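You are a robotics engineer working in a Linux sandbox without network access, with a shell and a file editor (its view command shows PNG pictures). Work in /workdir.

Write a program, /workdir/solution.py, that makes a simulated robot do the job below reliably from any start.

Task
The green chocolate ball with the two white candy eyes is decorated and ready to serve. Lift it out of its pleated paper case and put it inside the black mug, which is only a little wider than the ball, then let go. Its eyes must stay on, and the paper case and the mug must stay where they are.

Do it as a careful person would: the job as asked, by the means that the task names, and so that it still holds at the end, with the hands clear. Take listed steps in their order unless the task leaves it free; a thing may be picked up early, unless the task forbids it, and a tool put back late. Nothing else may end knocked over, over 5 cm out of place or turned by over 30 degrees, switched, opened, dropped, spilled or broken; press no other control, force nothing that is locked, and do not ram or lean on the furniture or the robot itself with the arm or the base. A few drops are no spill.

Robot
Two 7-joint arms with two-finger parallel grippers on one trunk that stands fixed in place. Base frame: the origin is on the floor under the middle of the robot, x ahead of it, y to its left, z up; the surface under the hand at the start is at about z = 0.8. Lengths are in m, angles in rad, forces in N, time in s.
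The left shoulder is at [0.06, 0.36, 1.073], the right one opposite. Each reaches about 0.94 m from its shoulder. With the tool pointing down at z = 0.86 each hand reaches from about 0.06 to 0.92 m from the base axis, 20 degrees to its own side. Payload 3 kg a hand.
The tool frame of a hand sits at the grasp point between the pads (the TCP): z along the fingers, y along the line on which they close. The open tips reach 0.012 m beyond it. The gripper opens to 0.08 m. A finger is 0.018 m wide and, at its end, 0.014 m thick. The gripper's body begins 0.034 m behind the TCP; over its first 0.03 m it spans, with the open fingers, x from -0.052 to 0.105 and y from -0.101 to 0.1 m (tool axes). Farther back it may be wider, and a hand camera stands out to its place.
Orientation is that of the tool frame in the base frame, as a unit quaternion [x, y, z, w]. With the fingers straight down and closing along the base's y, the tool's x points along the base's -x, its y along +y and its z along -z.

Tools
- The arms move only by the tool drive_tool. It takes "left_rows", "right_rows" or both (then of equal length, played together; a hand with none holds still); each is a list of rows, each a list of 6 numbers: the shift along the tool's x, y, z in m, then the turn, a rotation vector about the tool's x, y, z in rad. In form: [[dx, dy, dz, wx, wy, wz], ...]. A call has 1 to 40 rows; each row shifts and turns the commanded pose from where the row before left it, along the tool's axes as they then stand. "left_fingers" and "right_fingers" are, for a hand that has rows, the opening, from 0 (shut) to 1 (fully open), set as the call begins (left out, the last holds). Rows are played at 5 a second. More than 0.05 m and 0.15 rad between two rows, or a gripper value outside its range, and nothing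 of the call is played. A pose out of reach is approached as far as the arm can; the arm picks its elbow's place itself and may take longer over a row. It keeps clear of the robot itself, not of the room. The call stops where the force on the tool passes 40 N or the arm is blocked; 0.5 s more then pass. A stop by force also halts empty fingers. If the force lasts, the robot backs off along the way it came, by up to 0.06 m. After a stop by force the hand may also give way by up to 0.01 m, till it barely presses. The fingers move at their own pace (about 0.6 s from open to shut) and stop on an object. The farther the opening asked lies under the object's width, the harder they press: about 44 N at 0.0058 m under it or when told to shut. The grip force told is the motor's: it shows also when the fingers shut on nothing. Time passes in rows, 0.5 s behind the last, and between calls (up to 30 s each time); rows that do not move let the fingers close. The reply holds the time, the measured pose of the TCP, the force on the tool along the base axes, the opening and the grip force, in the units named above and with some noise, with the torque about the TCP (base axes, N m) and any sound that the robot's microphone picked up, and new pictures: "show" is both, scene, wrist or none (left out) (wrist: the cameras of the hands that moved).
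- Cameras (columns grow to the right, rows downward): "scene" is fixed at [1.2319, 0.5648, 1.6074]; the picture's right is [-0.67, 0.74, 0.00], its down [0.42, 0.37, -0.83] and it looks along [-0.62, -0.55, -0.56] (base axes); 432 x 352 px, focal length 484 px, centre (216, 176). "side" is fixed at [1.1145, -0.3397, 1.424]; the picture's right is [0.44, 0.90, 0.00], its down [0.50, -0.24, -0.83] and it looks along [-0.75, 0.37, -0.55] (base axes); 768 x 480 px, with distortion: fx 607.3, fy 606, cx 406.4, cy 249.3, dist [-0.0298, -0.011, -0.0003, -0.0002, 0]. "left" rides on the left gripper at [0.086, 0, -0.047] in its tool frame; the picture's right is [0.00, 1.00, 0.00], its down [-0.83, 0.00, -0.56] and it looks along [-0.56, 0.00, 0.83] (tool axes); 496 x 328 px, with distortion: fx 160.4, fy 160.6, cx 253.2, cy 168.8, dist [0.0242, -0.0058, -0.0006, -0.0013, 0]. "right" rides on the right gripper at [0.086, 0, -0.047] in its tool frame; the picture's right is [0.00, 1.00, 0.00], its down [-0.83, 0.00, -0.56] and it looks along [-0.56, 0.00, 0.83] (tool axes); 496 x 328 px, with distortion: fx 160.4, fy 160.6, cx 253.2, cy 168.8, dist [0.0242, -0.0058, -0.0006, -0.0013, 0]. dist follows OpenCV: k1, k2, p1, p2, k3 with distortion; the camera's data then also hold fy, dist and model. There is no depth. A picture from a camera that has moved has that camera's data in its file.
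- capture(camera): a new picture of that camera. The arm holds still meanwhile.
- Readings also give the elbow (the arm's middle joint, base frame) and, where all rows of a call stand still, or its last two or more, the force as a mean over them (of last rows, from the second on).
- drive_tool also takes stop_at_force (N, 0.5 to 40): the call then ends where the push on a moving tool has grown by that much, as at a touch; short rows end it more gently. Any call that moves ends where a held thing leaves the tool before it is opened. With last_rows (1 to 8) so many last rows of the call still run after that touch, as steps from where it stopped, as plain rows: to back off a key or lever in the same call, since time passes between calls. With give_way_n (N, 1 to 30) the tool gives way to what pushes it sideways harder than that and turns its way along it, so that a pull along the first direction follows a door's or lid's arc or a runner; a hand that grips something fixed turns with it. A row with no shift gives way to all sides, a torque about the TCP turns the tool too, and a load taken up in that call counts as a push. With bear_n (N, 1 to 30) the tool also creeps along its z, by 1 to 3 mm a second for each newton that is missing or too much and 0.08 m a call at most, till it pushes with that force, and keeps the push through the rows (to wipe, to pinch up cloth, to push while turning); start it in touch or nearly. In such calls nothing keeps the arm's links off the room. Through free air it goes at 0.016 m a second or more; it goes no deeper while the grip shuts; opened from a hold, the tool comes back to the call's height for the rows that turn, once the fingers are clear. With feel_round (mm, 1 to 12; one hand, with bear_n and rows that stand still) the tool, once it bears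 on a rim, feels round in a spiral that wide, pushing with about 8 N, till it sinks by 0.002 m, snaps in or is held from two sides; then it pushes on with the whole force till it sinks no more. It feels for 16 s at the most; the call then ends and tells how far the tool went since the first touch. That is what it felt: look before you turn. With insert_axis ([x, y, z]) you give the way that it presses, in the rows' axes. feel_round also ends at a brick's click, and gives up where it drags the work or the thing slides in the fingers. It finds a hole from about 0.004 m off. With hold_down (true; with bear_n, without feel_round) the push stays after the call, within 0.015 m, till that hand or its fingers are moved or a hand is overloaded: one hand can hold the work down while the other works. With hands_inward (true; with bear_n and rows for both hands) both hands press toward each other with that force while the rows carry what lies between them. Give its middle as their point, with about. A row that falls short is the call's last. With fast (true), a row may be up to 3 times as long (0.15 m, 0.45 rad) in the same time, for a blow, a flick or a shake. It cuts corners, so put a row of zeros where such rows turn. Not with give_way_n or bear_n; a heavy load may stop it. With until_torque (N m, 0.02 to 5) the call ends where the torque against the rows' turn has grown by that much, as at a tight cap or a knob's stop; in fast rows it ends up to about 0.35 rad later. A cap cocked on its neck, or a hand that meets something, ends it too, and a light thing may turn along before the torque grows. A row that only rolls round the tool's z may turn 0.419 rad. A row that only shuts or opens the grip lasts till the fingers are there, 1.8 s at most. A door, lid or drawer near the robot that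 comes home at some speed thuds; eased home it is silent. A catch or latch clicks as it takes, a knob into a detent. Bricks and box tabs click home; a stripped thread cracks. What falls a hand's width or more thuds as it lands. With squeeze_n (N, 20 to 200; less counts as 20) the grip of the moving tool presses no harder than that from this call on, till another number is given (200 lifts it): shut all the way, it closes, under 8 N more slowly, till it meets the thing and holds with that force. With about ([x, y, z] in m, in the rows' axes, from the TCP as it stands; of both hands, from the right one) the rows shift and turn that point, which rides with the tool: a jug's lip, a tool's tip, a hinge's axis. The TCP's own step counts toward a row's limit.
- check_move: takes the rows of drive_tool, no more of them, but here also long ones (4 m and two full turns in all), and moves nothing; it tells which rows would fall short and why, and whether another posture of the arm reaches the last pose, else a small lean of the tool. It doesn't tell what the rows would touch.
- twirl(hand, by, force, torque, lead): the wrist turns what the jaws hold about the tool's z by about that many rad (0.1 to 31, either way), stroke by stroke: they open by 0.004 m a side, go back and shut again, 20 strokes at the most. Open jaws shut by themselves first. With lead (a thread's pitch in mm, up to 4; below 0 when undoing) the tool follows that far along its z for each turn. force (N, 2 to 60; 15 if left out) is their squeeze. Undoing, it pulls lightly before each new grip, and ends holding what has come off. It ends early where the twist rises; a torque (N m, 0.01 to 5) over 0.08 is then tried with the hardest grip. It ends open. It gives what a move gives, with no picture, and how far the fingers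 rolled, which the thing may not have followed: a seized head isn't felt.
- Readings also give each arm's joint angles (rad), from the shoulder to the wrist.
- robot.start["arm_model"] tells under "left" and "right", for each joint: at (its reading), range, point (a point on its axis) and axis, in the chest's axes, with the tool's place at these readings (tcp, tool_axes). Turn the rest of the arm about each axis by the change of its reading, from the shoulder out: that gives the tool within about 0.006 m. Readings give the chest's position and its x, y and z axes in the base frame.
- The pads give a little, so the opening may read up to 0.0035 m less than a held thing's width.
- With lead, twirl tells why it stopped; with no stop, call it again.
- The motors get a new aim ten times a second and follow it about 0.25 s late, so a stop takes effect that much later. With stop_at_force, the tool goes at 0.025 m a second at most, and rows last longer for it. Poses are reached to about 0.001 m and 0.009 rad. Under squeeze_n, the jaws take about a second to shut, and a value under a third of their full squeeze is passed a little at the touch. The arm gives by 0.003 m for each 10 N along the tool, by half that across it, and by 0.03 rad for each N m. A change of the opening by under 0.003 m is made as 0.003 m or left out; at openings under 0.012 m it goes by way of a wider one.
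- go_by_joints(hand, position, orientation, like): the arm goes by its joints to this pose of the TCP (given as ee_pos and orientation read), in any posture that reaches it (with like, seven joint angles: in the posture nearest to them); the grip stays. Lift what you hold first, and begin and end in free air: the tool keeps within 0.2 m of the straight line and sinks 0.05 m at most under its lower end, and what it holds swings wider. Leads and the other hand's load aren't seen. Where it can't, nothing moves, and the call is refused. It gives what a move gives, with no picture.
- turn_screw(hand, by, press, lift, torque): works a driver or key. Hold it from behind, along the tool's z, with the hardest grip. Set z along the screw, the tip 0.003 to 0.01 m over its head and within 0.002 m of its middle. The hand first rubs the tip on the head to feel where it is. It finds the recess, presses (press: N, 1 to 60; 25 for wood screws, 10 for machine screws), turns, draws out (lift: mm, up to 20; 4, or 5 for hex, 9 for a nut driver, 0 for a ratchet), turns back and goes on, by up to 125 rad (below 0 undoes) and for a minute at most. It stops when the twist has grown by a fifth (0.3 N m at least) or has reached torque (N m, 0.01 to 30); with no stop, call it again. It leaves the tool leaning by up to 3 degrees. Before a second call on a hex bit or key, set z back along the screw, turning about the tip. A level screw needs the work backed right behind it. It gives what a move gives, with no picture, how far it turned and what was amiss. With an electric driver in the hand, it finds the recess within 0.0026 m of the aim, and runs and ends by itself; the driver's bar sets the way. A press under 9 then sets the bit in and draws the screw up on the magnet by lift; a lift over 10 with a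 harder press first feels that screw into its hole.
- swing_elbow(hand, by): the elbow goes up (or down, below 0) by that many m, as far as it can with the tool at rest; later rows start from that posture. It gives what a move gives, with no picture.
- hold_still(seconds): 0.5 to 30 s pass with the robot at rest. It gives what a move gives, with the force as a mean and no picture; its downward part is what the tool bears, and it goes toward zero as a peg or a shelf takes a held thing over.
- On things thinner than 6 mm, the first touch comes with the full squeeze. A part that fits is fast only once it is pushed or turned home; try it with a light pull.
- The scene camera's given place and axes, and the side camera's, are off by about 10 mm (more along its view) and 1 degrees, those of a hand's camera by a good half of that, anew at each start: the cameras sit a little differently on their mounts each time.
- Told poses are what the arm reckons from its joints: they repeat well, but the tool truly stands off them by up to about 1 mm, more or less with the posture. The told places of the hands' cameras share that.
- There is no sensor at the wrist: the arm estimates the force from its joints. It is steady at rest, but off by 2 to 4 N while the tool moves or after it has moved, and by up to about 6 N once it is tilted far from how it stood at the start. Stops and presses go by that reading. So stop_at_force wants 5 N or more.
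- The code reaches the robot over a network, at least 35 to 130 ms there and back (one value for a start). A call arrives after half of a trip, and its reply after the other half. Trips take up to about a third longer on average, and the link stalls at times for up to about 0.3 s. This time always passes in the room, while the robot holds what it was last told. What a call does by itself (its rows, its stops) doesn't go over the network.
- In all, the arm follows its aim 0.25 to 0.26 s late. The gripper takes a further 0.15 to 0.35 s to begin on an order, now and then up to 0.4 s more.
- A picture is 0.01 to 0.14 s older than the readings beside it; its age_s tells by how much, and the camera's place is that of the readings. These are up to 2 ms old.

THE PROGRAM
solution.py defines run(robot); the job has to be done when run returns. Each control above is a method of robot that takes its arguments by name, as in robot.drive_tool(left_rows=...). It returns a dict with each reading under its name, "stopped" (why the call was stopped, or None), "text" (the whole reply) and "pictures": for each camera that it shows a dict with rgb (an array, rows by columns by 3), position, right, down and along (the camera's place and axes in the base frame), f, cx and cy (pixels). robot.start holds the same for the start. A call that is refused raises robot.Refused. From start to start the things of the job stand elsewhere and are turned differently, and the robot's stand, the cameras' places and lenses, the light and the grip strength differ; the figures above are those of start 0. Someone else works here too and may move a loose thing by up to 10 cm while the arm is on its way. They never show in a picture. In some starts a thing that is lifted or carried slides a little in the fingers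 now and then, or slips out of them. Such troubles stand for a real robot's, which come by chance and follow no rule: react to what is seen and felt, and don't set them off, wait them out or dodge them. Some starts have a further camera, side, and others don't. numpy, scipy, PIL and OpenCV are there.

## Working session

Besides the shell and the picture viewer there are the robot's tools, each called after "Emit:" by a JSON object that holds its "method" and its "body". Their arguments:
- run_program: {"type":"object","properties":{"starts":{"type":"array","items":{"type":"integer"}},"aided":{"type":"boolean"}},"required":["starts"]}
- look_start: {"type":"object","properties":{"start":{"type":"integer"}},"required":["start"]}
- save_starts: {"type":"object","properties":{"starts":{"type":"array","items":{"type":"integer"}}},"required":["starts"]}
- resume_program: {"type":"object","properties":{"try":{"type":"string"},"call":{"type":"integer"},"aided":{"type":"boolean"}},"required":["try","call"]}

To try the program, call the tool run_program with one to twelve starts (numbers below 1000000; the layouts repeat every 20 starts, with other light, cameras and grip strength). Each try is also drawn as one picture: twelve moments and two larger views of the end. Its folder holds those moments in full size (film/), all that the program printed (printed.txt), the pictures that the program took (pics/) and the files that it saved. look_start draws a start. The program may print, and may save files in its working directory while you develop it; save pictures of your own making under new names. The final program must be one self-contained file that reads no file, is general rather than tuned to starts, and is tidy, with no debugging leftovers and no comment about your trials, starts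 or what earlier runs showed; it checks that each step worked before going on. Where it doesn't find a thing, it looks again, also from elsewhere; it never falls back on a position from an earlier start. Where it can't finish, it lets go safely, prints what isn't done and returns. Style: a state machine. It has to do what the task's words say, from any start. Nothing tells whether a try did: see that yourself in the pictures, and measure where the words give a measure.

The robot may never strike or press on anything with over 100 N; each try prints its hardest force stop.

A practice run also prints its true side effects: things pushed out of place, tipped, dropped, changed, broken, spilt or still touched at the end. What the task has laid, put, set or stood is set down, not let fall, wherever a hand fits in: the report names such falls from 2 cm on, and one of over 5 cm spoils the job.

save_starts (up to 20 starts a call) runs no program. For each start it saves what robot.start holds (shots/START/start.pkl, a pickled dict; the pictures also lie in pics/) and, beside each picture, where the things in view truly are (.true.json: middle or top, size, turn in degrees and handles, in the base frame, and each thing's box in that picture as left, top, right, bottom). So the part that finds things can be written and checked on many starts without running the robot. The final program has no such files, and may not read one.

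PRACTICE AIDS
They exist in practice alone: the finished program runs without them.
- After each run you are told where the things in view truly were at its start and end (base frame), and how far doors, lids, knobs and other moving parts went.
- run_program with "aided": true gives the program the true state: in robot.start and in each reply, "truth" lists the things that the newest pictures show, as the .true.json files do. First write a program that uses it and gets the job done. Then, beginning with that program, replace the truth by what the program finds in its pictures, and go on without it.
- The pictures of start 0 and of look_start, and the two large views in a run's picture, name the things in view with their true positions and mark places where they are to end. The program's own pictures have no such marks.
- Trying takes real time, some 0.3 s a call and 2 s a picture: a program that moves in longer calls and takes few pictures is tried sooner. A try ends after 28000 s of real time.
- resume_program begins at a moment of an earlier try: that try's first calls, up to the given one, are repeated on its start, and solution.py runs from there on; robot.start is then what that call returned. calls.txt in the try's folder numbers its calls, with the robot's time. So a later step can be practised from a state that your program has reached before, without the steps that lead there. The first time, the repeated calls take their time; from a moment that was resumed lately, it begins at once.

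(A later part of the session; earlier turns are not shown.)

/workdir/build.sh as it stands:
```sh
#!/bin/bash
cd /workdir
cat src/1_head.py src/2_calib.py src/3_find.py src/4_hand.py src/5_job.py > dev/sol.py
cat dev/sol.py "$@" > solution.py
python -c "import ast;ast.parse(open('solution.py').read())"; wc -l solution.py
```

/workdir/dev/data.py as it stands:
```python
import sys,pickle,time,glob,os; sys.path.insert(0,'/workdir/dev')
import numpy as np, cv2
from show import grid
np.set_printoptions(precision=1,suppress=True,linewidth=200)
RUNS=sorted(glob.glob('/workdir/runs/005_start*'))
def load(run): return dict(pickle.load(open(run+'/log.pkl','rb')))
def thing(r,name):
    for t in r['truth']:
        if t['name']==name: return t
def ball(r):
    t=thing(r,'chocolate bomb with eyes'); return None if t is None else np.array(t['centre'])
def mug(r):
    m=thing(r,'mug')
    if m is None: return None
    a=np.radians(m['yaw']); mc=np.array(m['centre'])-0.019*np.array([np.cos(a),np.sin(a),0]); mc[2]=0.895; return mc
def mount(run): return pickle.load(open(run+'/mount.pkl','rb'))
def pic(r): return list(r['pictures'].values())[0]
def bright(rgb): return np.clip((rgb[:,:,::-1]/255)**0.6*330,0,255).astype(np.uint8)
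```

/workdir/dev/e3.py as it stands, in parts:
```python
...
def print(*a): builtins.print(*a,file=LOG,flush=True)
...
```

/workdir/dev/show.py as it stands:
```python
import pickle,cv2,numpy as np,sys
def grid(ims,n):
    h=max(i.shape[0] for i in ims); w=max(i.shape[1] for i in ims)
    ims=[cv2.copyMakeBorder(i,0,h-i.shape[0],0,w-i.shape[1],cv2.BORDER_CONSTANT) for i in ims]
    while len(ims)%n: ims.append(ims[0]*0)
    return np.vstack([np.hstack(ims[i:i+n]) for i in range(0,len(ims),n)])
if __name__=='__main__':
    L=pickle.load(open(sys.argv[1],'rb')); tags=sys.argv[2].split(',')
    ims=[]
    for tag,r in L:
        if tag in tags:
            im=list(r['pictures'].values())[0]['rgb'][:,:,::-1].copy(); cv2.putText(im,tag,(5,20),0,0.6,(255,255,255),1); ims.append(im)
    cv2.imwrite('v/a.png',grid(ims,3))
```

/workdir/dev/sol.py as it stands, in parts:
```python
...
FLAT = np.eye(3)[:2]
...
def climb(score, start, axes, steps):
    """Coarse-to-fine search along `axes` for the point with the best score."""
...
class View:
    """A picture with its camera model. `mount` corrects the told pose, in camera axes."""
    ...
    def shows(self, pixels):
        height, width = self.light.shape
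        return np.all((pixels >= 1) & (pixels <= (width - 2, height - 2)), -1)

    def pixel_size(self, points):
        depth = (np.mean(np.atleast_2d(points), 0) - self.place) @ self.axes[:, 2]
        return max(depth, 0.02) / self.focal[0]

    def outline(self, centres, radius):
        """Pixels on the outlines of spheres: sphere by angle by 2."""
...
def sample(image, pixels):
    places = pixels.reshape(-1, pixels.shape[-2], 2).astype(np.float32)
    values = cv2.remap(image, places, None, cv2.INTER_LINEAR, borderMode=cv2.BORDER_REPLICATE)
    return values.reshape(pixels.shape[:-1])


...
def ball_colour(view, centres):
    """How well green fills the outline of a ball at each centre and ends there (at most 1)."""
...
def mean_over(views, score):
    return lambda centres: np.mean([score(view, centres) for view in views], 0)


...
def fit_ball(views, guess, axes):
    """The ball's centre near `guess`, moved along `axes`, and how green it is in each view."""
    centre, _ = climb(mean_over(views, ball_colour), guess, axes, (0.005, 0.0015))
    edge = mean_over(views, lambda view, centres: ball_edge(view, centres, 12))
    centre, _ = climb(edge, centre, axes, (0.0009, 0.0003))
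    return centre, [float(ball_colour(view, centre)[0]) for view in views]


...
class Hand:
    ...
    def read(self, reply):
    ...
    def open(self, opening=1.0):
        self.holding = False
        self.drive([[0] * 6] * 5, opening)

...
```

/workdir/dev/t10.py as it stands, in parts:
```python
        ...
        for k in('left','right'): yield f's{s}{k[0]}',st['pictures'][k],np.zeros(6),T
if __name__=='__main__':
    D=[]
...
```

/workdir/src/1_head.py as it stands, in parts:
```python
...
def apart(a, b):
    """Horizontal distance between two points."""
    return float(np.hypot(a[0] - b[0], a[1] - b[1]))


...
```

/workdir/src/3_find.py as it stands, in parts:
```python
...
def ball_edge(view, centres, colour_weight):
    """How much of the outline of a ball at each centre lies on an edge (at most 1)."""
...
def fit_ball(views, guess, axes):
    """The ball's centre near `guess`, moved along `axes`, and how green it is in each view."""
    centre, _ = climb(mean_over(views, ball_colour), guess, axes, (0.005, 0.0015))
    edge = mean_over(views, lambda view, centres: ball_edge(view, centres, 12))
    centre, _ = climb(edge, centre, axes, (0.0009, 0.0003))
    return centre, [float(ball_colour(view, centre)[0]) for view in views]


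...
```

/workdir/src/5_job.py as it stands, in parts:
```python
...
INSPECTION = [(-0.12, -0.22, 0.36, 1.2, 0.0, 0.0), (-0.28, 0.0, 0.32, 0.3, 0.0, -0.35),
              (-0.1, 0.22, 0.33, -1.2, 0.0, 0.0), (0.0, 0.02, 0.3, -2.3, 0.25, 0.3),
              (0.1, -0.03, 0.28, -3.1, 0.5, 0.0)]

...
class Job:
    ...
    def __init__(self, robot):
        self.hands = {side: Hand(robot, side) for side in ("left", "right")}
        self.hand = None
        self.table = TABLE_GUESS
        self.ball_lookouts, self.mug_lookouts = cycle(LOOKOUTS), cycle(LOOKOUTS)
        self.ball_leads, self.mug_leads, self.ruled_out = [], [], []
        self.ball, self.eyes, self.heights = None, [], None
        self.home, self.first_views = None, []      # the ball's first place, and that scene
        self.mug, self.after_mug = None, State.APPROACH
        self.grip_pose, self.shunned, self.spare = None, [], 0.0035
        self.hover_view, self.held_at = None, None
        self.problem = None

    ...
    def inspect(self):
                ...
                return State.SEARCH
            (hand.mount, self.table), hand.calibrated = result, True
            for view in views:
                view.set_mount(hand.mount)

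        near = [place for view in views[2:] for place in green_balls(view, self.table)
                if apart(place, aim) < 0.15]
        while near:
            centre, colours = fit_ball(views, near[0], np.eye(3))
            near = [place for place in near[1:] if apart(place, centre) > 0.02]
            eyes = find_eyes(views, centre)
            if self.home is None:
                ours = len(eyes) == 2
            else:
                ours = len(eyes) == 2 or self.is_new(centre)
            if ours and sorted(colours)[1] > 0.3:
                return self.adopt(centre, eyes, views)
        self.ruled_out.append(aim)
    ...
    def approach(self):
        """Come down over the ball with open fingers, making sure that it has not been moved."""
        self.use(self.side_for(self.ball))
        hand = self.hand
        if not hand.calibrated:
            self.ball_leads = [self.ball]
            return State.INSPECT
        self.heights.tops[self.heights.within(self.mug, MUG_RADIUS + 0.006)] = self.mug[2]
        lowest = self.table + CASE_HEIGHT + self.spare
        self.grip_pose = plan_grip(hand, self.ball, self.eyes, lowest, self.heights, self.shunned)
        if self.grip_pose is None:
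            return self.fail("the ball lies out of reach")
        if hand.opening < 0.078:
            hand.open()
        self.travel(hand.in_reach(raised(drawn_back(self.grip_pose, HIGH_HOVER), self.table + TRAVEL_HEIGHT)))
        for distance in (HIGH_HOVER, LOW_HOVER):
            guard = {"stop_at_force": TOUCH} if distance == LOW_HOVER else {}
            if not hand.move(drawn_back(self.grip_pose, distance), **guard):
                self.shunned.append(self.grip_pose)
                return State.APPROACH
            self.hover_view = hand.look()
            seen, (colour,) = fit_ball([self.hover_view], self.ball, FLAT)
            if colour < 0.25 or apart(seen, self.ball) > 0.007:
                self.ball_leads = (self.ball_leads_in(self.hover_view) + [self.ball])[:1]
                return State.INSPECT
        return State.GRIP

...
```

Emit:
{"method": "run_program", "body": {"starts": [40,41,42], "aided": true}}

```text
start 40: the program ran to its end; ended at 105 s after 59 calls; force stops 0; side effects: none; picture: runs/006_start40/film.png
truly, at the start (base frame, m): chocolate bomb with eyes middle [0.762, 0.053, 0.833], turned -90.0 degrees; mug middle [0.509, -0.055, 0.847], turned -176.0 degrees; short flameless candle middle [0.798, -0.188, 0.875], turned -50.0 degrees; round piping nozzle middle [0.622, -0.394, 0.814], turned -4.0 degrees; skull stopper middle [0.906, -0.122, 0.945], turned -108.0 degrees; grass piping nozzle middle [0.701, -0.394, 0.814], turned -177.0 degrees; skeleton hand ornament middle [0.748, 0.217, 0.821], turned -90.0 degrees; round-tip piping bag middle [0.619, -0.488, 0.82]; left eye of the bomb middle [0.756, 0.059, 0.866], turned -79.0 degrees; grass-tip piping bag middle [0.702, -0.488, 0.821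]
truly, at the end (base frame, m): chocolate bomb with eyes middle [0.528, -0.053, 0.839], turned -81.0 degrees; mug middle [0.509, -0.055, 0.847], turned -176.0 degrees; right eye of the bomb middle [0.531, -0.063, 0.872], turned -108.0 degrees; left eye of the bomb middle [0.521, -0.048, 0.872], turned -70.0 degrees; short flameless candle middle [0.798, -0.188, 0.875], turned -50.0 degrees; skull stopper middle [0.906, -0.122, 0.945], turned -108.0 degrees; paper case of the bomb with eyes middle [0.761, 0.049, 0.815], turned -70.0 degrees; food brush middle [0.833, 0.02, 0.842], turned -111.0 degrees; small bowl middle [0.817, -0.006, 0.82], turned -90.0 degrees; bat stopper middle [0.909, 0.003, 0.934], turned -95.0 degrees; potion bottle middle [0.906, -0.122, 0.864], turned -108.0 degrees; round piping nozzle middle [0.622, -0.394, 0.814], turned -4.0 degrees; grass piping nozzle middle [0.701, -0.394, 0.814], turned -177.0 degrees; potion bottle middle [0.909, 0.003, 0.858], turned -95.0 degrees; string lights middle [0.861, 0.078, 0.81]; raven stopper middle [1.007, -0.065, 0.954], turned -98.0 degrees
The ball is in the mug.

start 41: the program ran to its end; ended at 86 s after 48 calls; force stops 0; side effects: none; picture: runs/006_start41/film.png
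truly, at the start (base frame, m): chocolate bomb with eyes middle [0.812, 0.053, 0.833], turned -90.0 degrees; mug middle [0.551, 0.01, 0.847], turned -8.0 degrees; short flameless candle middle [0.848, -0.188, 0.875], turned -50.0 degrees; round piping nozzle middle [0.672, -0.394, 0.814], turned -4.0 degrees; grass piping nozzle middle [0.751, -0.394, 0.814], turned -177.0 degrees; round-tip piping bag middle [0.669, -0.488, 0.82]; skull stopper middle [0.956, -0.122, 0.945], turned -108.0 degrees; grass-tip piping bag middle [0.752, -0.488, 0.821]; left eye of the bomb middle [0.806, 0.059, 0.866], turned -79.0 degrees; candy eye middle [0.851, -0.39, 0.806], turned -170.0 degrees; right eye of the bomb middle [0.813, 0.043, 0.866], turned -116.0 degrees; skeleton hand ornament middle [0.798, 0.217, 0.821], turned -90.0 degrees; eye dish middle [0.855, -0.41, 0.807], turned -90.0 degrees
truly, at the end (base frame, m): chocolate bomb with eyes middle [0.533, 0.014, 0.839], turned -91.0 degrees; mug middle [0.551, 0.011, 0.847], turned -8.0 degrees; right eye of the bomb middle [0.525, 0.03, 0.868], turned -112.0 degrees; left eye of the bomb middle [0.518, 0.04, 0.855], turned -79.0 degrees; paper case of the bomb with eyes middle [0.811, 0.049, 0.815], turned -70.0 degrees; short flameless candle middle [0.848, -0.188, 0.875], turned -50.0 degrees; food brush middle [0.883, 0.02, 0.842], turned -111.0 degrees; small bowl middle [0.867, -0.006, 0.82], turned -90.0 degrees; bat stopper middle [0.959, 0.003, 0.934], turned -95.0 degrees; skull stopper middle [0.956, -0.122, 0.945], turned -108.0 degrees; skeleton hand ornament middle [0.798, 0.217, 0.821], turned -90.0 degrees; string lights middle [0.911, 0.078, 0.81]; potion bottle middle [0.959, 0.003, 0.858],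 turned -95.0 degrees; potion bottle middle [0.956, -0.122, 0.864], turned -108.0 degrees; lace cloth middle [0.937, 0.08, 0.8], its own corners [[0.638, 0.48, 0.8], [0.638, -0.32, 0.8], [1.235, -0.32, 0.8], [1.235, 0.48, 0.8]], 100% lying open; round piping nozzle middle [0.672, -0.394, 0.814], turned -4.0 degrees
The ball is in the mug.

start 42: the program ran to its end; ended at 342 s after 179 calls; force stops 0; side effects: none; picture: runs/006_start42/film.png
truly, at the start (base frame, m): chocolate bomb with eyes middle [0.812, 0.053, 0.833], turned -90.0 degrees; mug middle [0.528, 0.006, 0.847], turned 113.0 degrees; short flameless candle middle [0.848, -0.188, 0.875], turned -50.0 degrees; round piping nozzle middle [0.672, -0.394, 0.814], turned -4.0 degrees; grass piping nozzle middle [0.751, -0.394, 0.814], turned -177.0 degrees; skull stopper middle [0.956, -0.122, 0.945], turned -108.0 degrees; round-tip piping bag middle [0.669, -0.488, 0.82]; right eye of the bomb middle [0.813, 0.043, 0.866], turned -116.0 degrees; left eye of the bomb middle [0.806, 0.059, 0.866], turned -79.0 degrees; grass-tip piping bag middle [0.752, -0.488, 0.821]; eye dish middle [0.855, -0.41, 0.807], turned -90.0 degrees; small bowl middle [0.867, -0.006, 0.82], turned -90.0 degrees; food brush middle [0.883, 0.02, 0.842], turned -111.0 degrees; paper case of the bomb with eyes middle [0.812, 0.05, 0.815], turned -70.0 degrees
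truly, at the end (base frame, m): chocolate bomb with eyes middle [0.812, 0.053, 0.833], turned -90.0 degrees; mug middle [0.528, 0.006, 0.847], turned 113.0 degrees; bat stopper middle [0.959, 0.003, 0.934], turned -95.0 degrees; right eye of the bomb middle [0.813, 0.043, 0.866], turned -116.0 degrees; left eye of the bomb middle [0.806, 0.059, 0.866], turned -79.0 degrees; skull stopper middle [0.956, -0.122, 0.945], turned -108.0 degrees; food brush middle [0.883, 0.02, 0.842], turned -111.0 degrees; small bowl middle [0.867, -0.006, 0.82], turned -90.0 degrees; paper case of the bomb with eyes middle [0.812, 0.05, 0.815], turned -70.0 degrees; potion bottle middle [0.959, 0.003, 0.858], turned -95.0 degrees; raven stopper middle [1.057, -0.065, 0.954], turned -98.0 degrees; short flameless candle middle [0.848, -0.188, 0.875], turned -50.0 degrees; tall flameless candle middle [1.009, 0.115, 0.895], turned -90.0 degrees; string lights middle [0.911, 0.078, 0.81]; potion bottle middle [0.956, -0.122, 0.864], turned -108.0 degrees; lace cloth middle [0.937, 0.08, 0.8], its own corners [[0.638, 0.48, 0.8], [0.638, -0.32, 0.8], [1.235, -0.32, 0.8], [1.235, 0.48, 0.8]], 100% lying open
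Not done: the ball could not be gripped.
```

```bash
cd /workdir; cut -c1-170 runs/006_start40/log.txt; echo; cut -c1-170 runs/006_start42/log.txt | head -40
```

```text
SEARCH t=0   
    mugs 0.66@[525.6 -60.7]e[-2.4 -7. ]
INSPECT t=5 left [ 420.     0.4 1170.5] open 0.0801  
    calibrate [5.4 1.3 1.1 2.8 5.4 2.4] table 0.7989
    fit_ball [816.9  -5.7 830.7] err [ 54.9 -58.7  -2.3] col [83.7 50.8 76.  81.6 69.6]
    find_eyes 0 []
    fit_ball [762.5  50.5 831.5] err [ 0.5 -2.5 -1.5] col [75.9 64.1 57.7 70.  64.2]
    find_eyes 2 [-8.3  8.3 31.9  0.7 -7.4 33.2]
FIND_MUG t=20 left [790.2  -8.7 998.3] open 0.0801  
    mugs 1.18@[528.4 -53.9]e[ 0.4 -0.2]
APPROACH t=28 left [ 560.7  -91.1 1057.6] open 0.0801  
    plan_grip left off [ 0.  -0.  11.9] turn -0.75 lean -0.00 0.00
    fit_ball [757.7  43.1 831.5] err [-4.3 -9.9 -1.5] col [61.4]
INSPECT t=32 left [762.6  50.6 973.2] open 0.0801  
    fit_ball [816.5  -5.5 833.7] err [ 54.5 -58.5   0.7] col [83.8 50.1 73.7 83.5 70.7]
    find_eyes 0 []
    fit_ball [762.2  50.9 831.2] err [ 0.2 -2.1 -1.8] col [76.  62.9 57.1 70.  64.3]
    find_eyes 2 [-6.1  7.1 32.7  0.7 -7.4 33.2]
APPROACH t=48 left [791.6  -6.8 996. ] open 0.0801  
    plan_grip left off [ 0.  -0.  12.2] turn -0.75 lean -0.00 0.00
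    fit_ball [758.   43.1 831.2] err [-4.  -9.9 -1.8] col [61.6]
INSPECT t=56 left [762.   51.7 972.8] open 0.0801  
    fit_ball [816.3  -6.3 830.7] err [ 54.3 -59.3  -2.3] col [83.1 50.6 76.4 80.8 66.3]
    find_eyes 0 []
    fit_ball [762.3  50.3 831.1] err [ 0.3 -2.7 -1.9] col [73.  61.6 55.4 69.4 62.8]
    find_eyes 2 [ 0.7 -7.4 33.2 -8.3  8.3 31.9]
APPROACH t=73 left [789.5  -6.3 996.9] open 0.0801  
    plan_grip left off [ 0.  -0.  12.3] turn -0.45 lean -0.00 0.00
    fit_ball [765.   51.8 831.1] err [ 3.  -1.2 -1.9] col [63.9]
    fit_ball [762.6  50.1 831.1] err [ 0.6 -2.9 -1.9] col [56.6]
GRIP t=85 left [762.3  50.  896. ] open 0.0801  
LIFT t=90 left [762.2  49.4 843.6] open 0.0619 tips/ball [ 0.2 -3.5 -1.4] 
    case_likeness 0.85
CARRY t=94 left [762.4  50.5 972.8] open 0.0619  carry 0.974
    mugs 1.27@[529.1 -53.6]e[1.1 0. ]
    fit_held_ball 0.77 off [0.1 2.  0.3] err [ 2.7  0.4 -1.1]
LOWER t=97 left [570.6 -91.6 986.6] open 0.0619  
    fit_lip 0.53 moved [-0.2  0. ] err [0.9 0. ]
RELEASE t=101 left [529.8 -55.2 907.2] open 0.0619 tips/mug [ 1.8 -1.5  0.2] 
CHECK t=102 left [529.9 -55.3 907.1] open 0.0759  
    mugs 1.51@[528.5 -54.2]e[ 0.6 -0.5]
    is_green True
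END None 104.4

SEARCH t=0   
    mugs 0.77@[533.9 -16.2]e[-1.5 -4.7]
INSPECT t=4 left [ 419.6   -0.7 1170.6] open 0.08  
    calibrate [  1.6  -6.1   8.5 -10.5  11.1   0.5] table 0.7996
    fit_ball [868.6  -4.1 836.4] err [ 56.6 -57.1   3.4] col [84.6 49.9 68.4 84.4 74.3]
    find_eyes 1 [-32.   -9.9  -5.8]
    fit_ball [812.2  51.1 831.9] err [ 0.2 -1.9 -1.1] col [85.5 63.5 56.8 72.  68.3]
    find_eyes 2 [-6.1  7.1 32.7  0.7 -7.4 33.2]
FIND_MUG t=20 left [847.3  -6.7 998.8] open 0.08  
    mugs 1.14@[535.4 -10.3]e[-0.   1.2]
APPROACH t=28 left [ 570.1  -44.8 1058.2] open 0.08  
    plan_grip left off [-0.9  1.3 13.2] turn -0.60 lean 0.07 -0.10
    fit_ball [798.   51.7 831.9] err [-14.   -1.3  -1.1] col [48.6]
INSPECT t=32 left [801.9  65.1 974.5] open 0.08  
    fit_ball [868.   -4.7 834.9] err [ 56.  -57.7   1.9] col [81.  48.6 64.9 82.1 70.1]
    find_eyes 1 [-30.5 -14.1  -5.3]
    fit_ball [812.9  50.9 831.6] err [ 0.9 -2.1 -1.4] col [84.8 63.2 56.5 72.3 66.1]
    find_eyes 2 [-8.3  8.3 31.9  0.7 -7.4 33.2]
APPROACH t=49 left [833.1   1.1 997.8] open 0.08  
    plan_grip left off [-1.1  1.2 13.5] turn -0.45 lean 0.08 -0.09
    fit_ball [807.7  47.6 831.6] err [-4.3 -5.4 -1.4] col [58.8]
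    fit_ball [821.1  35.3 831.6] err [  9.1 -17.7  -1.4] col [67.3]
INSPECT t=60 left [807.5  57.1 897.2] open 0.08  
    fit_ball [869.3  -4.7 834.4] err [ 57.3 -57.7   1.4] col [85.8 50.8 69.3 85.9 76.3]
    find_eyes 1 [-32.   -9.9  -5.8]
    fit_ball [812.6  51.2 832.1] err [ 0.6 -1.8 -0.9] col [85.7 65.7 57.  71.9 67.1]
    find_eyes 2 [-6.1  7.1 32.7 -0.3 -9.3 32.7]
APPROACH t=78 left [851.8 -12.3 997.7] open 0.08  
    plan_grip left off [-0.9  1.3 13. ] turn -0.60 lean 0.07 -0.10
    fit_ball [797.8  52.1 832.1] err [-14.2  -0.9  -0.9] col [47.]
INSPECT t=86 left [803.3  66.5 975.5] open 0.08  
    fit_ball [868.7  -4.5 833.4] err [ 56.7 -57.5   0.4] col [83.7 51.9 67.1 83.6 79.6]
    find_eyes 1 [-30.5 -14.1  -5.3]
    fit_ball [812.6  50.7 831.6] err [ 0.6 -2.3 -1.4] col [85.1 64.  57.2 72.2 67.2]
    find_eyes 2 [ 0.7 -7.4 33.2 -6.1  7.1 32.7]
APPROACH t=103 left [841.1  -0.2 998.2] open 0.08  
    plan_grip left off [-1.4  2.1 13.9] turn -0.60 lean 0.10 -0.15
    fit_ball [805.   52.8 831.6] err [-7.  -0.2 -1.4] col [60.8]
INSPECT t=111 left [798.3  71.8 974.2] open 0.08  
    fit_ball [869.5  -5.  833.4] err [ 57.5 -58.    0.4] col [82.8 48.7 65.6 84.2 76. ]
```

```bash
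cd /workdir; cat >> dev/data.py <<'E'
def rec(run):
    R,M,T=pickle.load(open(run+'/log.pkl','rb')); return R,M,T
def crop(view,rgb,c,R=0.032,k=1.7,size=240,marks=()):
    px=view.outline(c,R)[0]; mid=px.mean(0); r=np.ptp(px,axis=0).max()/2*k; s=size/2/r
    A=np.array([[s,0,size/2-s*mid[0]],[0,s,size/2-s*mid[1]]])
    im=cv2.warpAffine(bright(rgb),A,(size,size),flags=cv2.INTER_CUBIC)
    for (cc,col) in [(c,(255,255,0))]+list(marks):
        for p in view.outline(cc,R)[0][::4]: cv2.circle(im,tuple(np.round(A@[*p,1]).astype(int).tolist()),1,col,-1)
    return im
E
cat > dev/t14.py <<'E'
from data import *
from sol import *
ims=[]
for s in (40,41,42):
    R,M,T=rec(f'runs/006_start{s}'); b=ball(R[1][1])
    sel=[r for st,r in R if st=='INSPECT'][:5]+[r for st,r in R if st=='APPROACH'][:3]
    sel+=[sel[-1]]*(8-len(sel))
    for r in sel:
        v=View(pic(r),M['left']); f,_=fit_ball([v],b,FLAT); ims.append(crop(v,pic(r)['rgb'],b,marks=[(f,(0,0,255))],size=220))
cv2.imwrite('v/a.png',grid(ims,8))
E
python dev/t14.py
```

```text
(no output)
```

View /workdir/v/a.png

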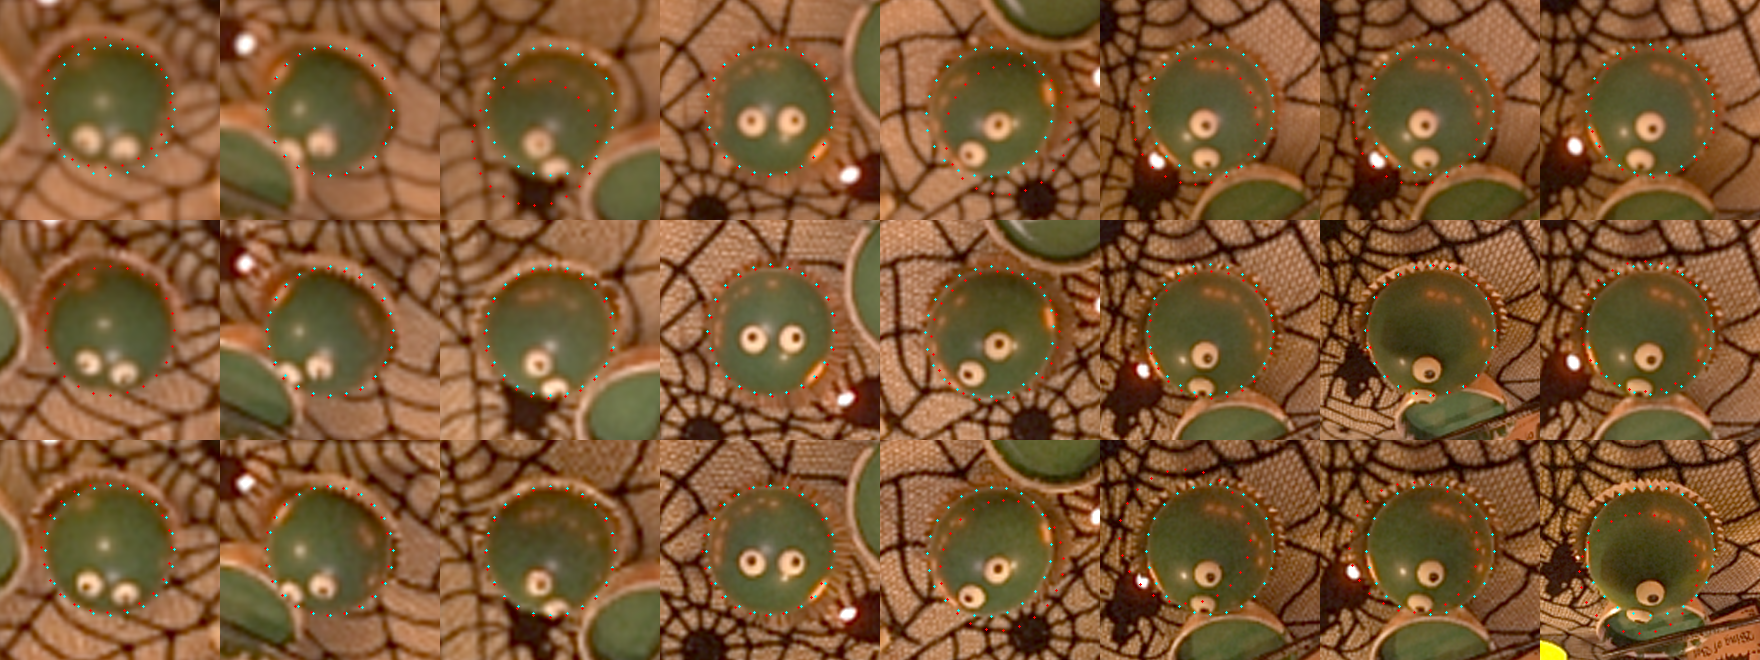

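```bash
cd /workdir; cat > dev/t15.py <<'E'
from data import *
from sol import *
import itertools,multiprocessing as mp
SETS=[]
for run in RUNS:
    L=load(run); m=mount(run); SETS.append((ball(L['b6']),[View(pic(L[k]),m) for k in('c1','c2','c3','c4')],[View(pic(L[k]),m) for k in('b15','b6')]))
for run in sorted(glob.glob('runs/006_*')):
    R,M,T=rec(run); V=lambda st,n:[View(pic(r),M['left']) for s,r in R if s==st][:n]
    SETS.append((ball(R[1][1]),V('INSPECT',5),V('APPROACH',4)))
def edge(view,c,P):
    a,neg,w,r0,bm,bmin,cw=P
    band=max(bm*view.pixel_size(c),bmin)
    inner,outer=(view.outline(c,r0+k*band)[:,::2] for k in(-1,1))
    step=sample(view.shade,outer)-sample(view.shade,inner)
    fade=sample(view.green,inner)-sample(view.green,outer)
    return (np.tanh(a*np.maximum(step,-neg*step)+w*fade)*view.shows(outer)).mean(1)+cw*ball_colour(view,c)
def ev(P):
    A=[];B=[]
    for b,V,H in SETS:
        A.append(climb(mean_over(V,lambda v,c:edge(v,c,P)),b+[0.0007,0.0005,-0.0006],np.eye(3),(0.0012,0.0004))[0]-b)
        for v in H: B.append(climb(lambda c:edge(v,c,P),b+[0.001,0.0005,0],FLAT,(0.003,0.0006))[0]-b)
    A=np.array(A)*1e3;B=np.linalg.norm(B,axis=1)*1e3
    return P,A[:12].mean(0),A[12:].mean(0),np.linalg.norm(A[:,:2],axis=1).max(),np.percentile(B,[50,90,100])
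if __name__=='__main__':
    PS=[(3,.5,12,.0311,1.1,.0007,0)]+[(a,.5,w,r0,bm,bmin,cw) for a,w in((0,10),(1,10),(0,20),(2,20)) for r0 in(.029,.0302,.0311) for bm,bmin in((1.1,.0012),(1.6,.0025)) for cw in(0,0.5)]
    with mp.Pool(os.cpu_count()) as p: O=p.map(ev,PS)
    print(*O[0])
    for o in sorted(O,key=lambda o:o[3]+o[4][2]/3)[:12]: print(o[0],o[1],o[2],round(o[3],1),o[4])
E
nproc; time python dev/t15.py
```

```text
2
(3, 0.5, 12, 0.0311, 1.1, 0.0007, 0) [ 0.8 -0.9  0.1] [ 0.3 -2.2 -0.7] 2.7166155414412345 [1.7 2.6 3.1]
(3, 0.5, 12, 0.0311, 1.1, 0.0007, 0) [ 0.8 -0.9  0.1] [ 0.3 -2.2 -0.7] 2.7 [1.7 2.6 3.1]
(1, 0.5, 10, 0.0302, 1.6, 0.0025, 0.5) [ 1.  -0.9  1.6] [ 0.  -2.   0.9] 2.7 [1.3 2.6 3.4]
(1, 0.5, 10, 0.0311, 1.1, 0.0012, 0) [ 0.7 -0.8  2.1] [ 0.  -2.3  0.5] 2.7 [1.5 2.6 3.8]
(1, 0.5, 10, 0.0311, 1.1, 0.0012, 0.5) [ 0.7 -1.   2.3] [-0.2 -2.   0.7] 2.7 [1.4 2.5 3.8]
(1, 0.5, 10, 0.0302, 1.6, 0.0025, 0) [ 1.1 -1.   1.7] [ 0.3 -2.2  1. ] 2.9 [1.3 2.6 3.4]
(1, 0.5, 10, 0.0311, 1.6, 0.0025, 0.5) [ 0.5 -0.9  1.1] [-0.1 -2.2  0.2] 2.7 [1.  3.  4.3]
(1, 0.5, 10, 0.0311, 1.6, 0.0025, 0) [ 0.5 -1.   1.1] [ 0.  -2.2  0.3] 2.7 [1.1 3.2 4.5]
(1, 0.5, 10, 0.0302, 1.1, 0.0012, 0) [ 1.  -1.1  2.7] [ 0.3 -2.6  0.7] 3.1 [1.9 2.8 3.6]
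(2, 0.5, 20, 0.0311, 1.1, 0.0012, 0.5) [ 0.1 -0.7  0.3] [ 0.2 -2.7  0.1] 3.1 [1.5 2.5 3.8]
(1, 0.5, 10, 0.0302, 1.1, 0.0012, 0.5) [ 0.9 -1.1  2.4] [ 0.3 -2.6  0.7] 3.2 [1.9 2.9 4.1]
(2, 0.5, 20, 0.0311, 1.1, 0.0012, 0) [-0.6  0.2 -1.5] [ 0.3 -2.7  0.2] 3.3 [1.5 2.8 4.1]
(2, 0.5, 20, 0.0311, 1.6, 0.0025, 0.5) [-0.3 -0.5 -2.6] [-0.2 -2.4  0.2] 3.1 [1.6 3.7 4.5]
real	2m8.699s
user	3m16.574s
sys	0m17.176s
```

```bash
cd /workdir; python - <<'E'
f=open('src/3_find.py').read()
f=f.replace('''    centre, _ = climb(mean_over(views, ball_colour), guess, axes, (0.005, 0.0015))
    edge = mean_over(views, lambda view, centres: ball_edge(view, centres, 12))
    centre, _ = climb(edge, centre, axes, (0.0009, 0.0003))
''','''    edge = mean_over(views, lambda view, centres: ball_edge(view, centres, 12))
    centre, _ = climb(edge, guess, axes, (0.0022, 0.0005))
''')
open('src/3_find.py','w').write(f)
j=open('src/5_job.py').read()
j=j.replace('''            centre, colours = fit_ball(views, near[0], np.eye(3))
''','''            rough, _ = climb(mean_over(views, ball_colour), near[0], np.eye(3), (0.004,))
            centre, colours = fit_ball(views, rough, np.eye(3))
''')
j=j.replace("(0.1, -0.03, 0.28, -3.1, 0.5, 0.0)","(0.1, -0.03, 0.33, -3.1, 0.5, 0.0)").replace("(0.0, 0.02, 0.3, -2.3","(0.0, 0.02, 0.32, -2.3").replace("None, [], 0.0035","None, [], 0.004").replace("apart(seen, self.ball) > 0.007","apart(seen, self.ball) > 0.006")
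open('src/5_job.py','w').write(j)
E
./build.sh dev/harness.py
cat > dev/sum.sh <<'E'
#!/bin/bash
for d in /workdir/runs/$1_start*; do echo "== ${d##*/} $(grep -oE '^[A-Z_]+ ' $d/log.txt | cut -c1-3 | tr '\n' ' ')"; grep -E "${2:-calibrate|fit_ball|plan_grip|tips/|likeness|STOP|SHORT|held}" $d/log.txt | grep -vE 'err \[ *5[0-9]\.. -[56]' | sed -E 's/^ +//; s/(fit_ball|LIFT|RELEASE) [^]]*\]/\1/; s/ +/ /g' | tr '\n' '|' | cut -c1-${3:-700}; done
E
chmod +x dev/sum.sh
```

```text
1048 solution.py
```

Emit:
{"method": "run_program", "body": {"starts": [42,43,44,45,46,47], "aided": true}}

```text
start 42: the program ran to its end; ended at 60 s after 34 calls; force stops 0; side effects: none; picture: runs/007_start42/film.png
truly, at the start (base frame, m): chocolate bomb with eyes middle [0.812, 0.053, 0.833], turned -90.0 degrees; mug middle [0.528, 0.006, 0.847], turned 113.0 degrees; short flameless candle middle [0.848, -0.188, 0.875], turned -50.0 degrees; round piping nozzle middle [0.672, -0.394, 0.814], turned -4.0 degrees; grass piping nozzle middle [0.751, -0.394, 0.814], turned -177.0 degrees; skull stopper middle [0.956, -0.122, 0.945], turned -108.0 degrees; round-tip piping bag middle [0.669, -0.488, 0.82]; right eye of the bomb middle [0.813, 0.043, 0.866], turned -116.0 degrees; left eye of the bomb middle [0.806, 0.059, 0.866], turned -79.0 degrees; grass-tip piping bag middle [0.752, -0.488, 0.821]; eye dish middle [0.855, -0.41, 0.807], turned -90.0 degrees; small bowl middle [0.867, -0.006, 0.82], turned -90.0 degrees; food brush middle [0.883, 0.02, 0.842], turned -111.0 degrees; paper case of the bomb with eyes middle [0.812, 0.05, 0.815], turned -70.0 degrees
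truly, at the end (base frame, m): chocolate bomb with eyes middle [0.534, -0.011, 0.839], turned -97.0 degrees; mug middle [0.528, 0.007, 0.847], turned 113.0 degrees; right eye of the bomb middle [0.524, 0.005, 0.868], turned -115.0 degrees; left eye of the bomb middle [0.518, 0.015, 0.854], turned -88.0 degrees; short flameless candle middle [0.848, -0.188, 0.875], turned -50.0 degrees; paper case of the bomb with eyes middle [0.811, 0.049, 0.815], turned -70.0 degrees; food brush middle [0.883, 0.02, 0.842], turned -111.0 degrees; small bowl middle [0.867, -0.006, 0.82], turned -90.0 degrees; skull stopper middle [0.956, -0.122, 0.945], turned -108.0 degrees; bat stopper middle [0.959, 0.003, 0.934], turned -95.0 degrees; potion bottle middle [0.956, -0.122, 0.864], turned -108.0 degrees; string lights middle [0.911, 0.078, 0.81]; potion bottle middle [0.959, 0.003, 0.858], turned -95.0 degrees; round piping nozzle middle [0.672, -0.394, 0.814], turned -4.0 degrees; skeleton hand ornament middle [0.798, 0.217, 0.821], turned -90.0 degrees; grass piping nozzle middle [0.751, -0.394, 0.814], turned -177.0 degrees
The ball is in the mug.

start 43: the program ran to its end; ended at 123 s after 81 calls; force stops 0; side effects: bomb was dropped, not set down; picture: runs/007_start43/film.png
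truly, at the start (base frame, m): chocolate bomb with eyes middle [0.762, 0.053, 0.833], turned -90.0 degrees; mug middle [0.413, 0.022, 0.847], turned -42.0 degrees; short flameless candle middle [0.798, -0.188, 0.875], turned -50.0 degrees; skull stopper middle [0.906, -0.122, 0.945], turned -108.0 degrees; right eye of the bomb middle [0.763, 0.043, 0.866], turned -116.0 degrees; left eye of the bomb middle [0.756, 0.059, 0.866], turned -79.0 degrees; bat stopper middle [0.909, 0.003, 0.934], turned -95.0 degrees; round piping nozzle middle [0.622, -0.394, 0.814], turned -4.0 degrees
truly, at the end (base frame, m): chocolate bomb with eyes middle [0.535, -0.122, 0.832], turned 65.0 degrees; mug middle [0.413, 0.022, 0.847], turned -42.0 degrees; left eye of the bomb middle [0.538, -0.131, 0.865], turned 76.0 degrees; right eye of the bomb middle [0.538, -0.113, 0.865], turned 39.0 degrees; short flameless candle middle [0.798, -0.188, 0.875], turned -50.0 degrees; skull stopper middle [0.906, -0.122, 0.945], turned -108.0 degrees; paper case of the bomb with eyes middle [0.761, 0.049, 0.815], turned -70.0 degrees; round piping nozzle middle [0.622, -0.394, 0.814], turned -4.0 degrees; food brush middle [0.833, 0.02, 0.842], turned -111.0 degrees; small bowl middle [0.817, -0.006, 0.82], turned -90.0 degrees; bat stopper middle [0.909, 0.003, 0.934], turned -95.0 degrees
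Not done: the mug was not found.

start 44: the program ran to its end; ended at 101 s after 57 calls; force stops 0; side effects: none; picture: runs/007_start44/film.png
truly, at the start (base frame, m): chocolate bomb with eyes middle [0.811, 0.053, 0.833], turned -90.0 degrees; mug middle [0.552, -0.179, 0.847], turned -118.0 degrees; round piping nozzle middle [0.672, -0.394, 0.814], turned -4.0 degrees; left eye of the bomb middle [0.805, 0.06, 0.866], turned -79.0 degrees; short flameless candle middle [0.848, -0.188, 0.875], turned -50.0 degrees; right eye of the bomb middle [0.813, 0.044, 0.866], turned -116.0 degrees; grass piping nozzle middle [0.751, -0.394, 0.814], turned -177.0 degrees; skeleton hand ornament middle [0.798, 0.218, 0.821], turned -90.0 degrees; round-tip piping bag middle [0.669, -0.488, 0.82]; paper case of the bomb with eyes middle [0.812, 0.05, 0.815], turned -70.0 degrees
truly, at the end (base frame, m): chocolate bomb with eyes middle [0.561, -0.165, 0.839], turned -127.0 degrees; mug middle [0.552, -0.179, 0.847], turned -118.0 degrees; left eye of the bomb middle [0.579, -0.173, 0.867], turned -110.0 degrees; right eye of the bomb middle [0.574, -0.188, 0.86], turned -155.0 degrees; short flameless candle middle [0.848, -0.188, 0.875], turned -50.0 degrees; round piping nozzle middle [0.672, -0.394, 0.814], turned -4.0 degrees; grass piping nozzle middle [0.751, -0.394, 0.814], turned -177.0 degrees; round-tip piping bag middle [0.669, -0.488, 0.82]; skull stopper middle [0.956, -0.122, 0.945], turned -108.0 degrees; candy eye middle [0.831, -0.398, 0.806], turned 40.0 degrees; grass-tip piping bag middle [0.752, -0.488, 0.821]; candy eye middle [0.851, -0.39, 0.806], turned -170.0 degrees; candy eye middle [0.84, -0.411, 0.806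], turned 50.0 degrees; candy eye middle [0.866, -0.382, 0.806], turned -180.0 degrees; candy eye middle [0.863, -0.401, 0.806], turned -20.0 degrees; eye dish middle [0.855, -0.41, 0.807], turned -90.0 degrees
The ball is in the mug.

start 45: the program ran to its end; ended at 57 s after 33 calls; force stops 0; side effects: none; picture: runs/007_start45/film.png
truly, at the start (base frame, m): chocolate bomb with eyes middle [0.762, 0.053, 0.833], turned -90.0 degrees; mug middle [0.388, 0.019, 0.847], turned 20.0 degrees; short flameless candle middle [0.798, -0.188, 0.875], turned -50.0 degrees; skull stopper middle [0.906, -0.122, 0.945], turned -108.0 degrees; right eye of the bomb middle [0.763, 0.043, 0.866], turned -116.0 degrees; left eye of the bomb middle [0.756, 0.059, 0.866], turned -79.0 degrees; bat stopper middle [0.909, 0.003, 0.934], turned -95.0 degrees; food brush middle [0.833, 0.02, 0.842], turned -111.0 degrees; round piping nozzle middle [0.622, -0.394, 0.814], turned -4.0 degrees; small bowl middle [0.817, -0.006, 0.82], turned -90.0 degrees; potion bottle middle [0.906, -0.122, 0.864], turned -108.0 degrees; grass piping nozzle middle [0.701, -0.394, 0.814], turned -177.0 degrees; paper case of the bomb with eyes middle [0.762, 0.05, 0.815], turned -70.0 degrees; raven stopper middle [1.007, -0.065, 0.954], turned -98.0 degrees
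truly, at the end (base frame, m): chocolate bomb with eyes middle [0.369, 0.014, 0.839], turned -140.0 degrees; mug middle [0.388, 0.019, 0.847], turned 20.0 degrees; right eye of the bomb middle [0.349, 0.024, 0.864], turned -150.0 degrees; left eye of the bomb middle [0.357, 0.039, 0.859], turned -141.0 degrees; paper case of the bomb with eyes middle [0.761, 0.05, 0.815], turned -70.0 degrees; short flameless candle middle [0.798, -0.188, 0.875], turned -50.0 degrees
The ball is in the mug.

start 46: the program ran to its end; ended at 99 s after 57 calls; force stops 0; side effects: none; picture: runs/007_start46/film.png
truly, at the start (base frame, m): chocolate bomb with eyes middle [0.812, 0.103, 0.833], turned -90.0 degrees; mug middle [0.584, -0.151, 0.847], turned -77.0 degrees; right eye of the bomb middle [0.813, 0.093, 0.866], turned -116.0 degrees; skeleton hand ornament middle [0.798, 0.267, 0.821], turned -90.0 degrees; paper case of the bomb with eyes middle [0.812, 0.1, 0.815], turned -70.0 degrees; bat stopper middle [0.959, 0.053, 0.934], turned -95.0 degrees; food brush middle [0.883, 0.07, 0.842], turned -111.0 degrees; round piping nozzle middle [0.672, -0.344, 0.814], turned -4.0 degrees; small bowl middle [0.867, 0.044, 0.82], turned -90.0 degrees; string lights middle [0.911, 0.128, 0.81]; tall flameless candle middle [1.009, 0.165, 0.895], turned -90.0 degrees; resin skull middle [0.984, 0.312, 0.875], turned -50.0 degrees; lace cloth middle [0.937, 0.13, 0.8], its own corners [[0.638, 0.53, 0.8], [0.638, -0.27, 0.8], [1.235, -0.27, 0.8], [1.235, 0.53, 0.8]], 100% lying open; round-tip piping bag middle [0.669, -0.438, 0.82]; potion bottle middle [0.959, 0.053, 0.858], turned -95.0 degrees; skull stopper middle [0.956, -0.072, 0.945],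 turned -108.0 degrees
truly, at the end (base frame, m): chocolate bomb with eyes middle [0.58, -0.132, 0.839], turned -76.0 degrees; mug middle [0.584, -0.15, 0.847], turned -77.0 degrees; right eye of the bomb middle [0.569, -0.118, 0.868], turned -99.0 degrees; left eye of the bomb middle [0.559, -0.11, 0.855], turned -61.0 degrees; short flameless candle middle [0.848, -0.138, 0.875], turned -50.0 degrees; round piping nozzle middle [0.672, -0.344, 0.814], turned -4.0 degrees; grass piping nozzle middle [0.751, -0.344, 0.814], turned -177.0 degrees; round-tip piping bag middle [0.669, -0.438, 0.82]; skull stopper middle [0.956, -0.072, 0.945], turned -108.0 degrees; grass-tip piping bag middle [0.752, -0.438, 0.821]; eye dish middle [0.855, -0.36, 0.807], turned -90.0 degrees; potion bottle middle [0.956, -0.072, 0.864], turned -108.0 degrees; small bowl middle [0.867, 0.044, 0.82], turned -90.0 degrees; food brush middle [0.883, 0.069, 0.842], turned -111.0 degrees; paper case of the bomb with eyes middle [0.812, 0.098, 0.815], turned -71.0 degrees; bat stopper middle [0.959, 0.053, 0.934], turned -95.0 degrees
The ball is in the mug.

start 47: the program ran to its end; ended at 108 s after 59 calls; force stops 0; side effects: none; picture: runs/007_start47/film.png
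truly, at the start (base frame, m): chocolate bomb with eyes middle [0.762, 0.053, 0.833], turned -90.0 degrees; mug middle [0.416, -0.251, 0.847], turned -111.0 degrees; left eye of the bomb middle [0.756, 0.059, 0.866], turned -79.0 degrees; right eye of the bomb middle [0.763, 0.043, 0.866], turned -116.0 degrees; paper case of the bomb with eyes middle [0.762, 0.05, 0.815], turned -70.0 degrees; skeleton hand ornament middle [0.748, 0.217, 0.821], turned -90.0 degrees; bat stopper middle [0.909, 0.003, 0.934], turned -95.0 degrees; food brush middle [0.833, 0.02, 0.842], turned -111.0 degrees; small bowl middle [0.817, -0.006, 0.82], turned -90.0 degrees; string lights middle [0.861, 0.078, 0.81]; round piping nozzle middle [0.622, -0.394, 0.814], turned -4.0 degrees; tall flameless candle middle [0.959, 0.115, 0.895], turned -90.0 degrees; skull stopper middle [0.906, -0.122, 0.945], turned -108.0 degrees; potion bottle middle [0.909, 0.003, 0.858], turned -95.0 degrees; lace cloth middle [0.887, 0.08, 0.8], its own corners [[0.588, 0.48, 0.8], [0.588, -0.32, 0.8], [1.185, -0.32, 0.8], [1.185, 0.48, 0.8]], 100% lying open; resin skull middle [0.934, 0.262, 0.875], turned -50.0 degrees
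truly, at the end (base frame, m): chocolate bomb with eyes middle [0.421, -0.234, 0.839], turned -73.0 degrees; mug middle [0.416, -0.251, 0.847], turned -111.0 degrees; left eye of the bomb middle [0.444, -0.23, 0.865], turned -55.0 degrees; right eye of the bomb middle [0.452, -0.241, 0.853], turned -100.0 degrees; round piping nozzle middle [0.622, -0.394, 0.814], turned -4.0 degrees; short flameless candle middle [0.798, -0.188, 0.875], turned -50.0 degrees; grass piping nozzle middle [0.722, -0.396, 0.814], turned 173.0 degrees; round-tip piping bag middle [0.619, -0.488, 0.82]; grass-tip piping bag middle [0.708, -0.488, 0.821]; skull stopper middle [0.906, -0.122, 0.945], turned -108.0 degrees; paper case of the bomb with eyes middle [0.761, 0.049, 0.815], turned -70.0 degrees; small bowl middle [0.817, -0.006, 0.82], turned -90.0 degrees; eye dish middle [0.805, -0.41, 0.807], turned -90.0 degrees; food brush middle [0.833, 0.02, 0.842], turned -111.0 degrees
The ball is in the mug.
```

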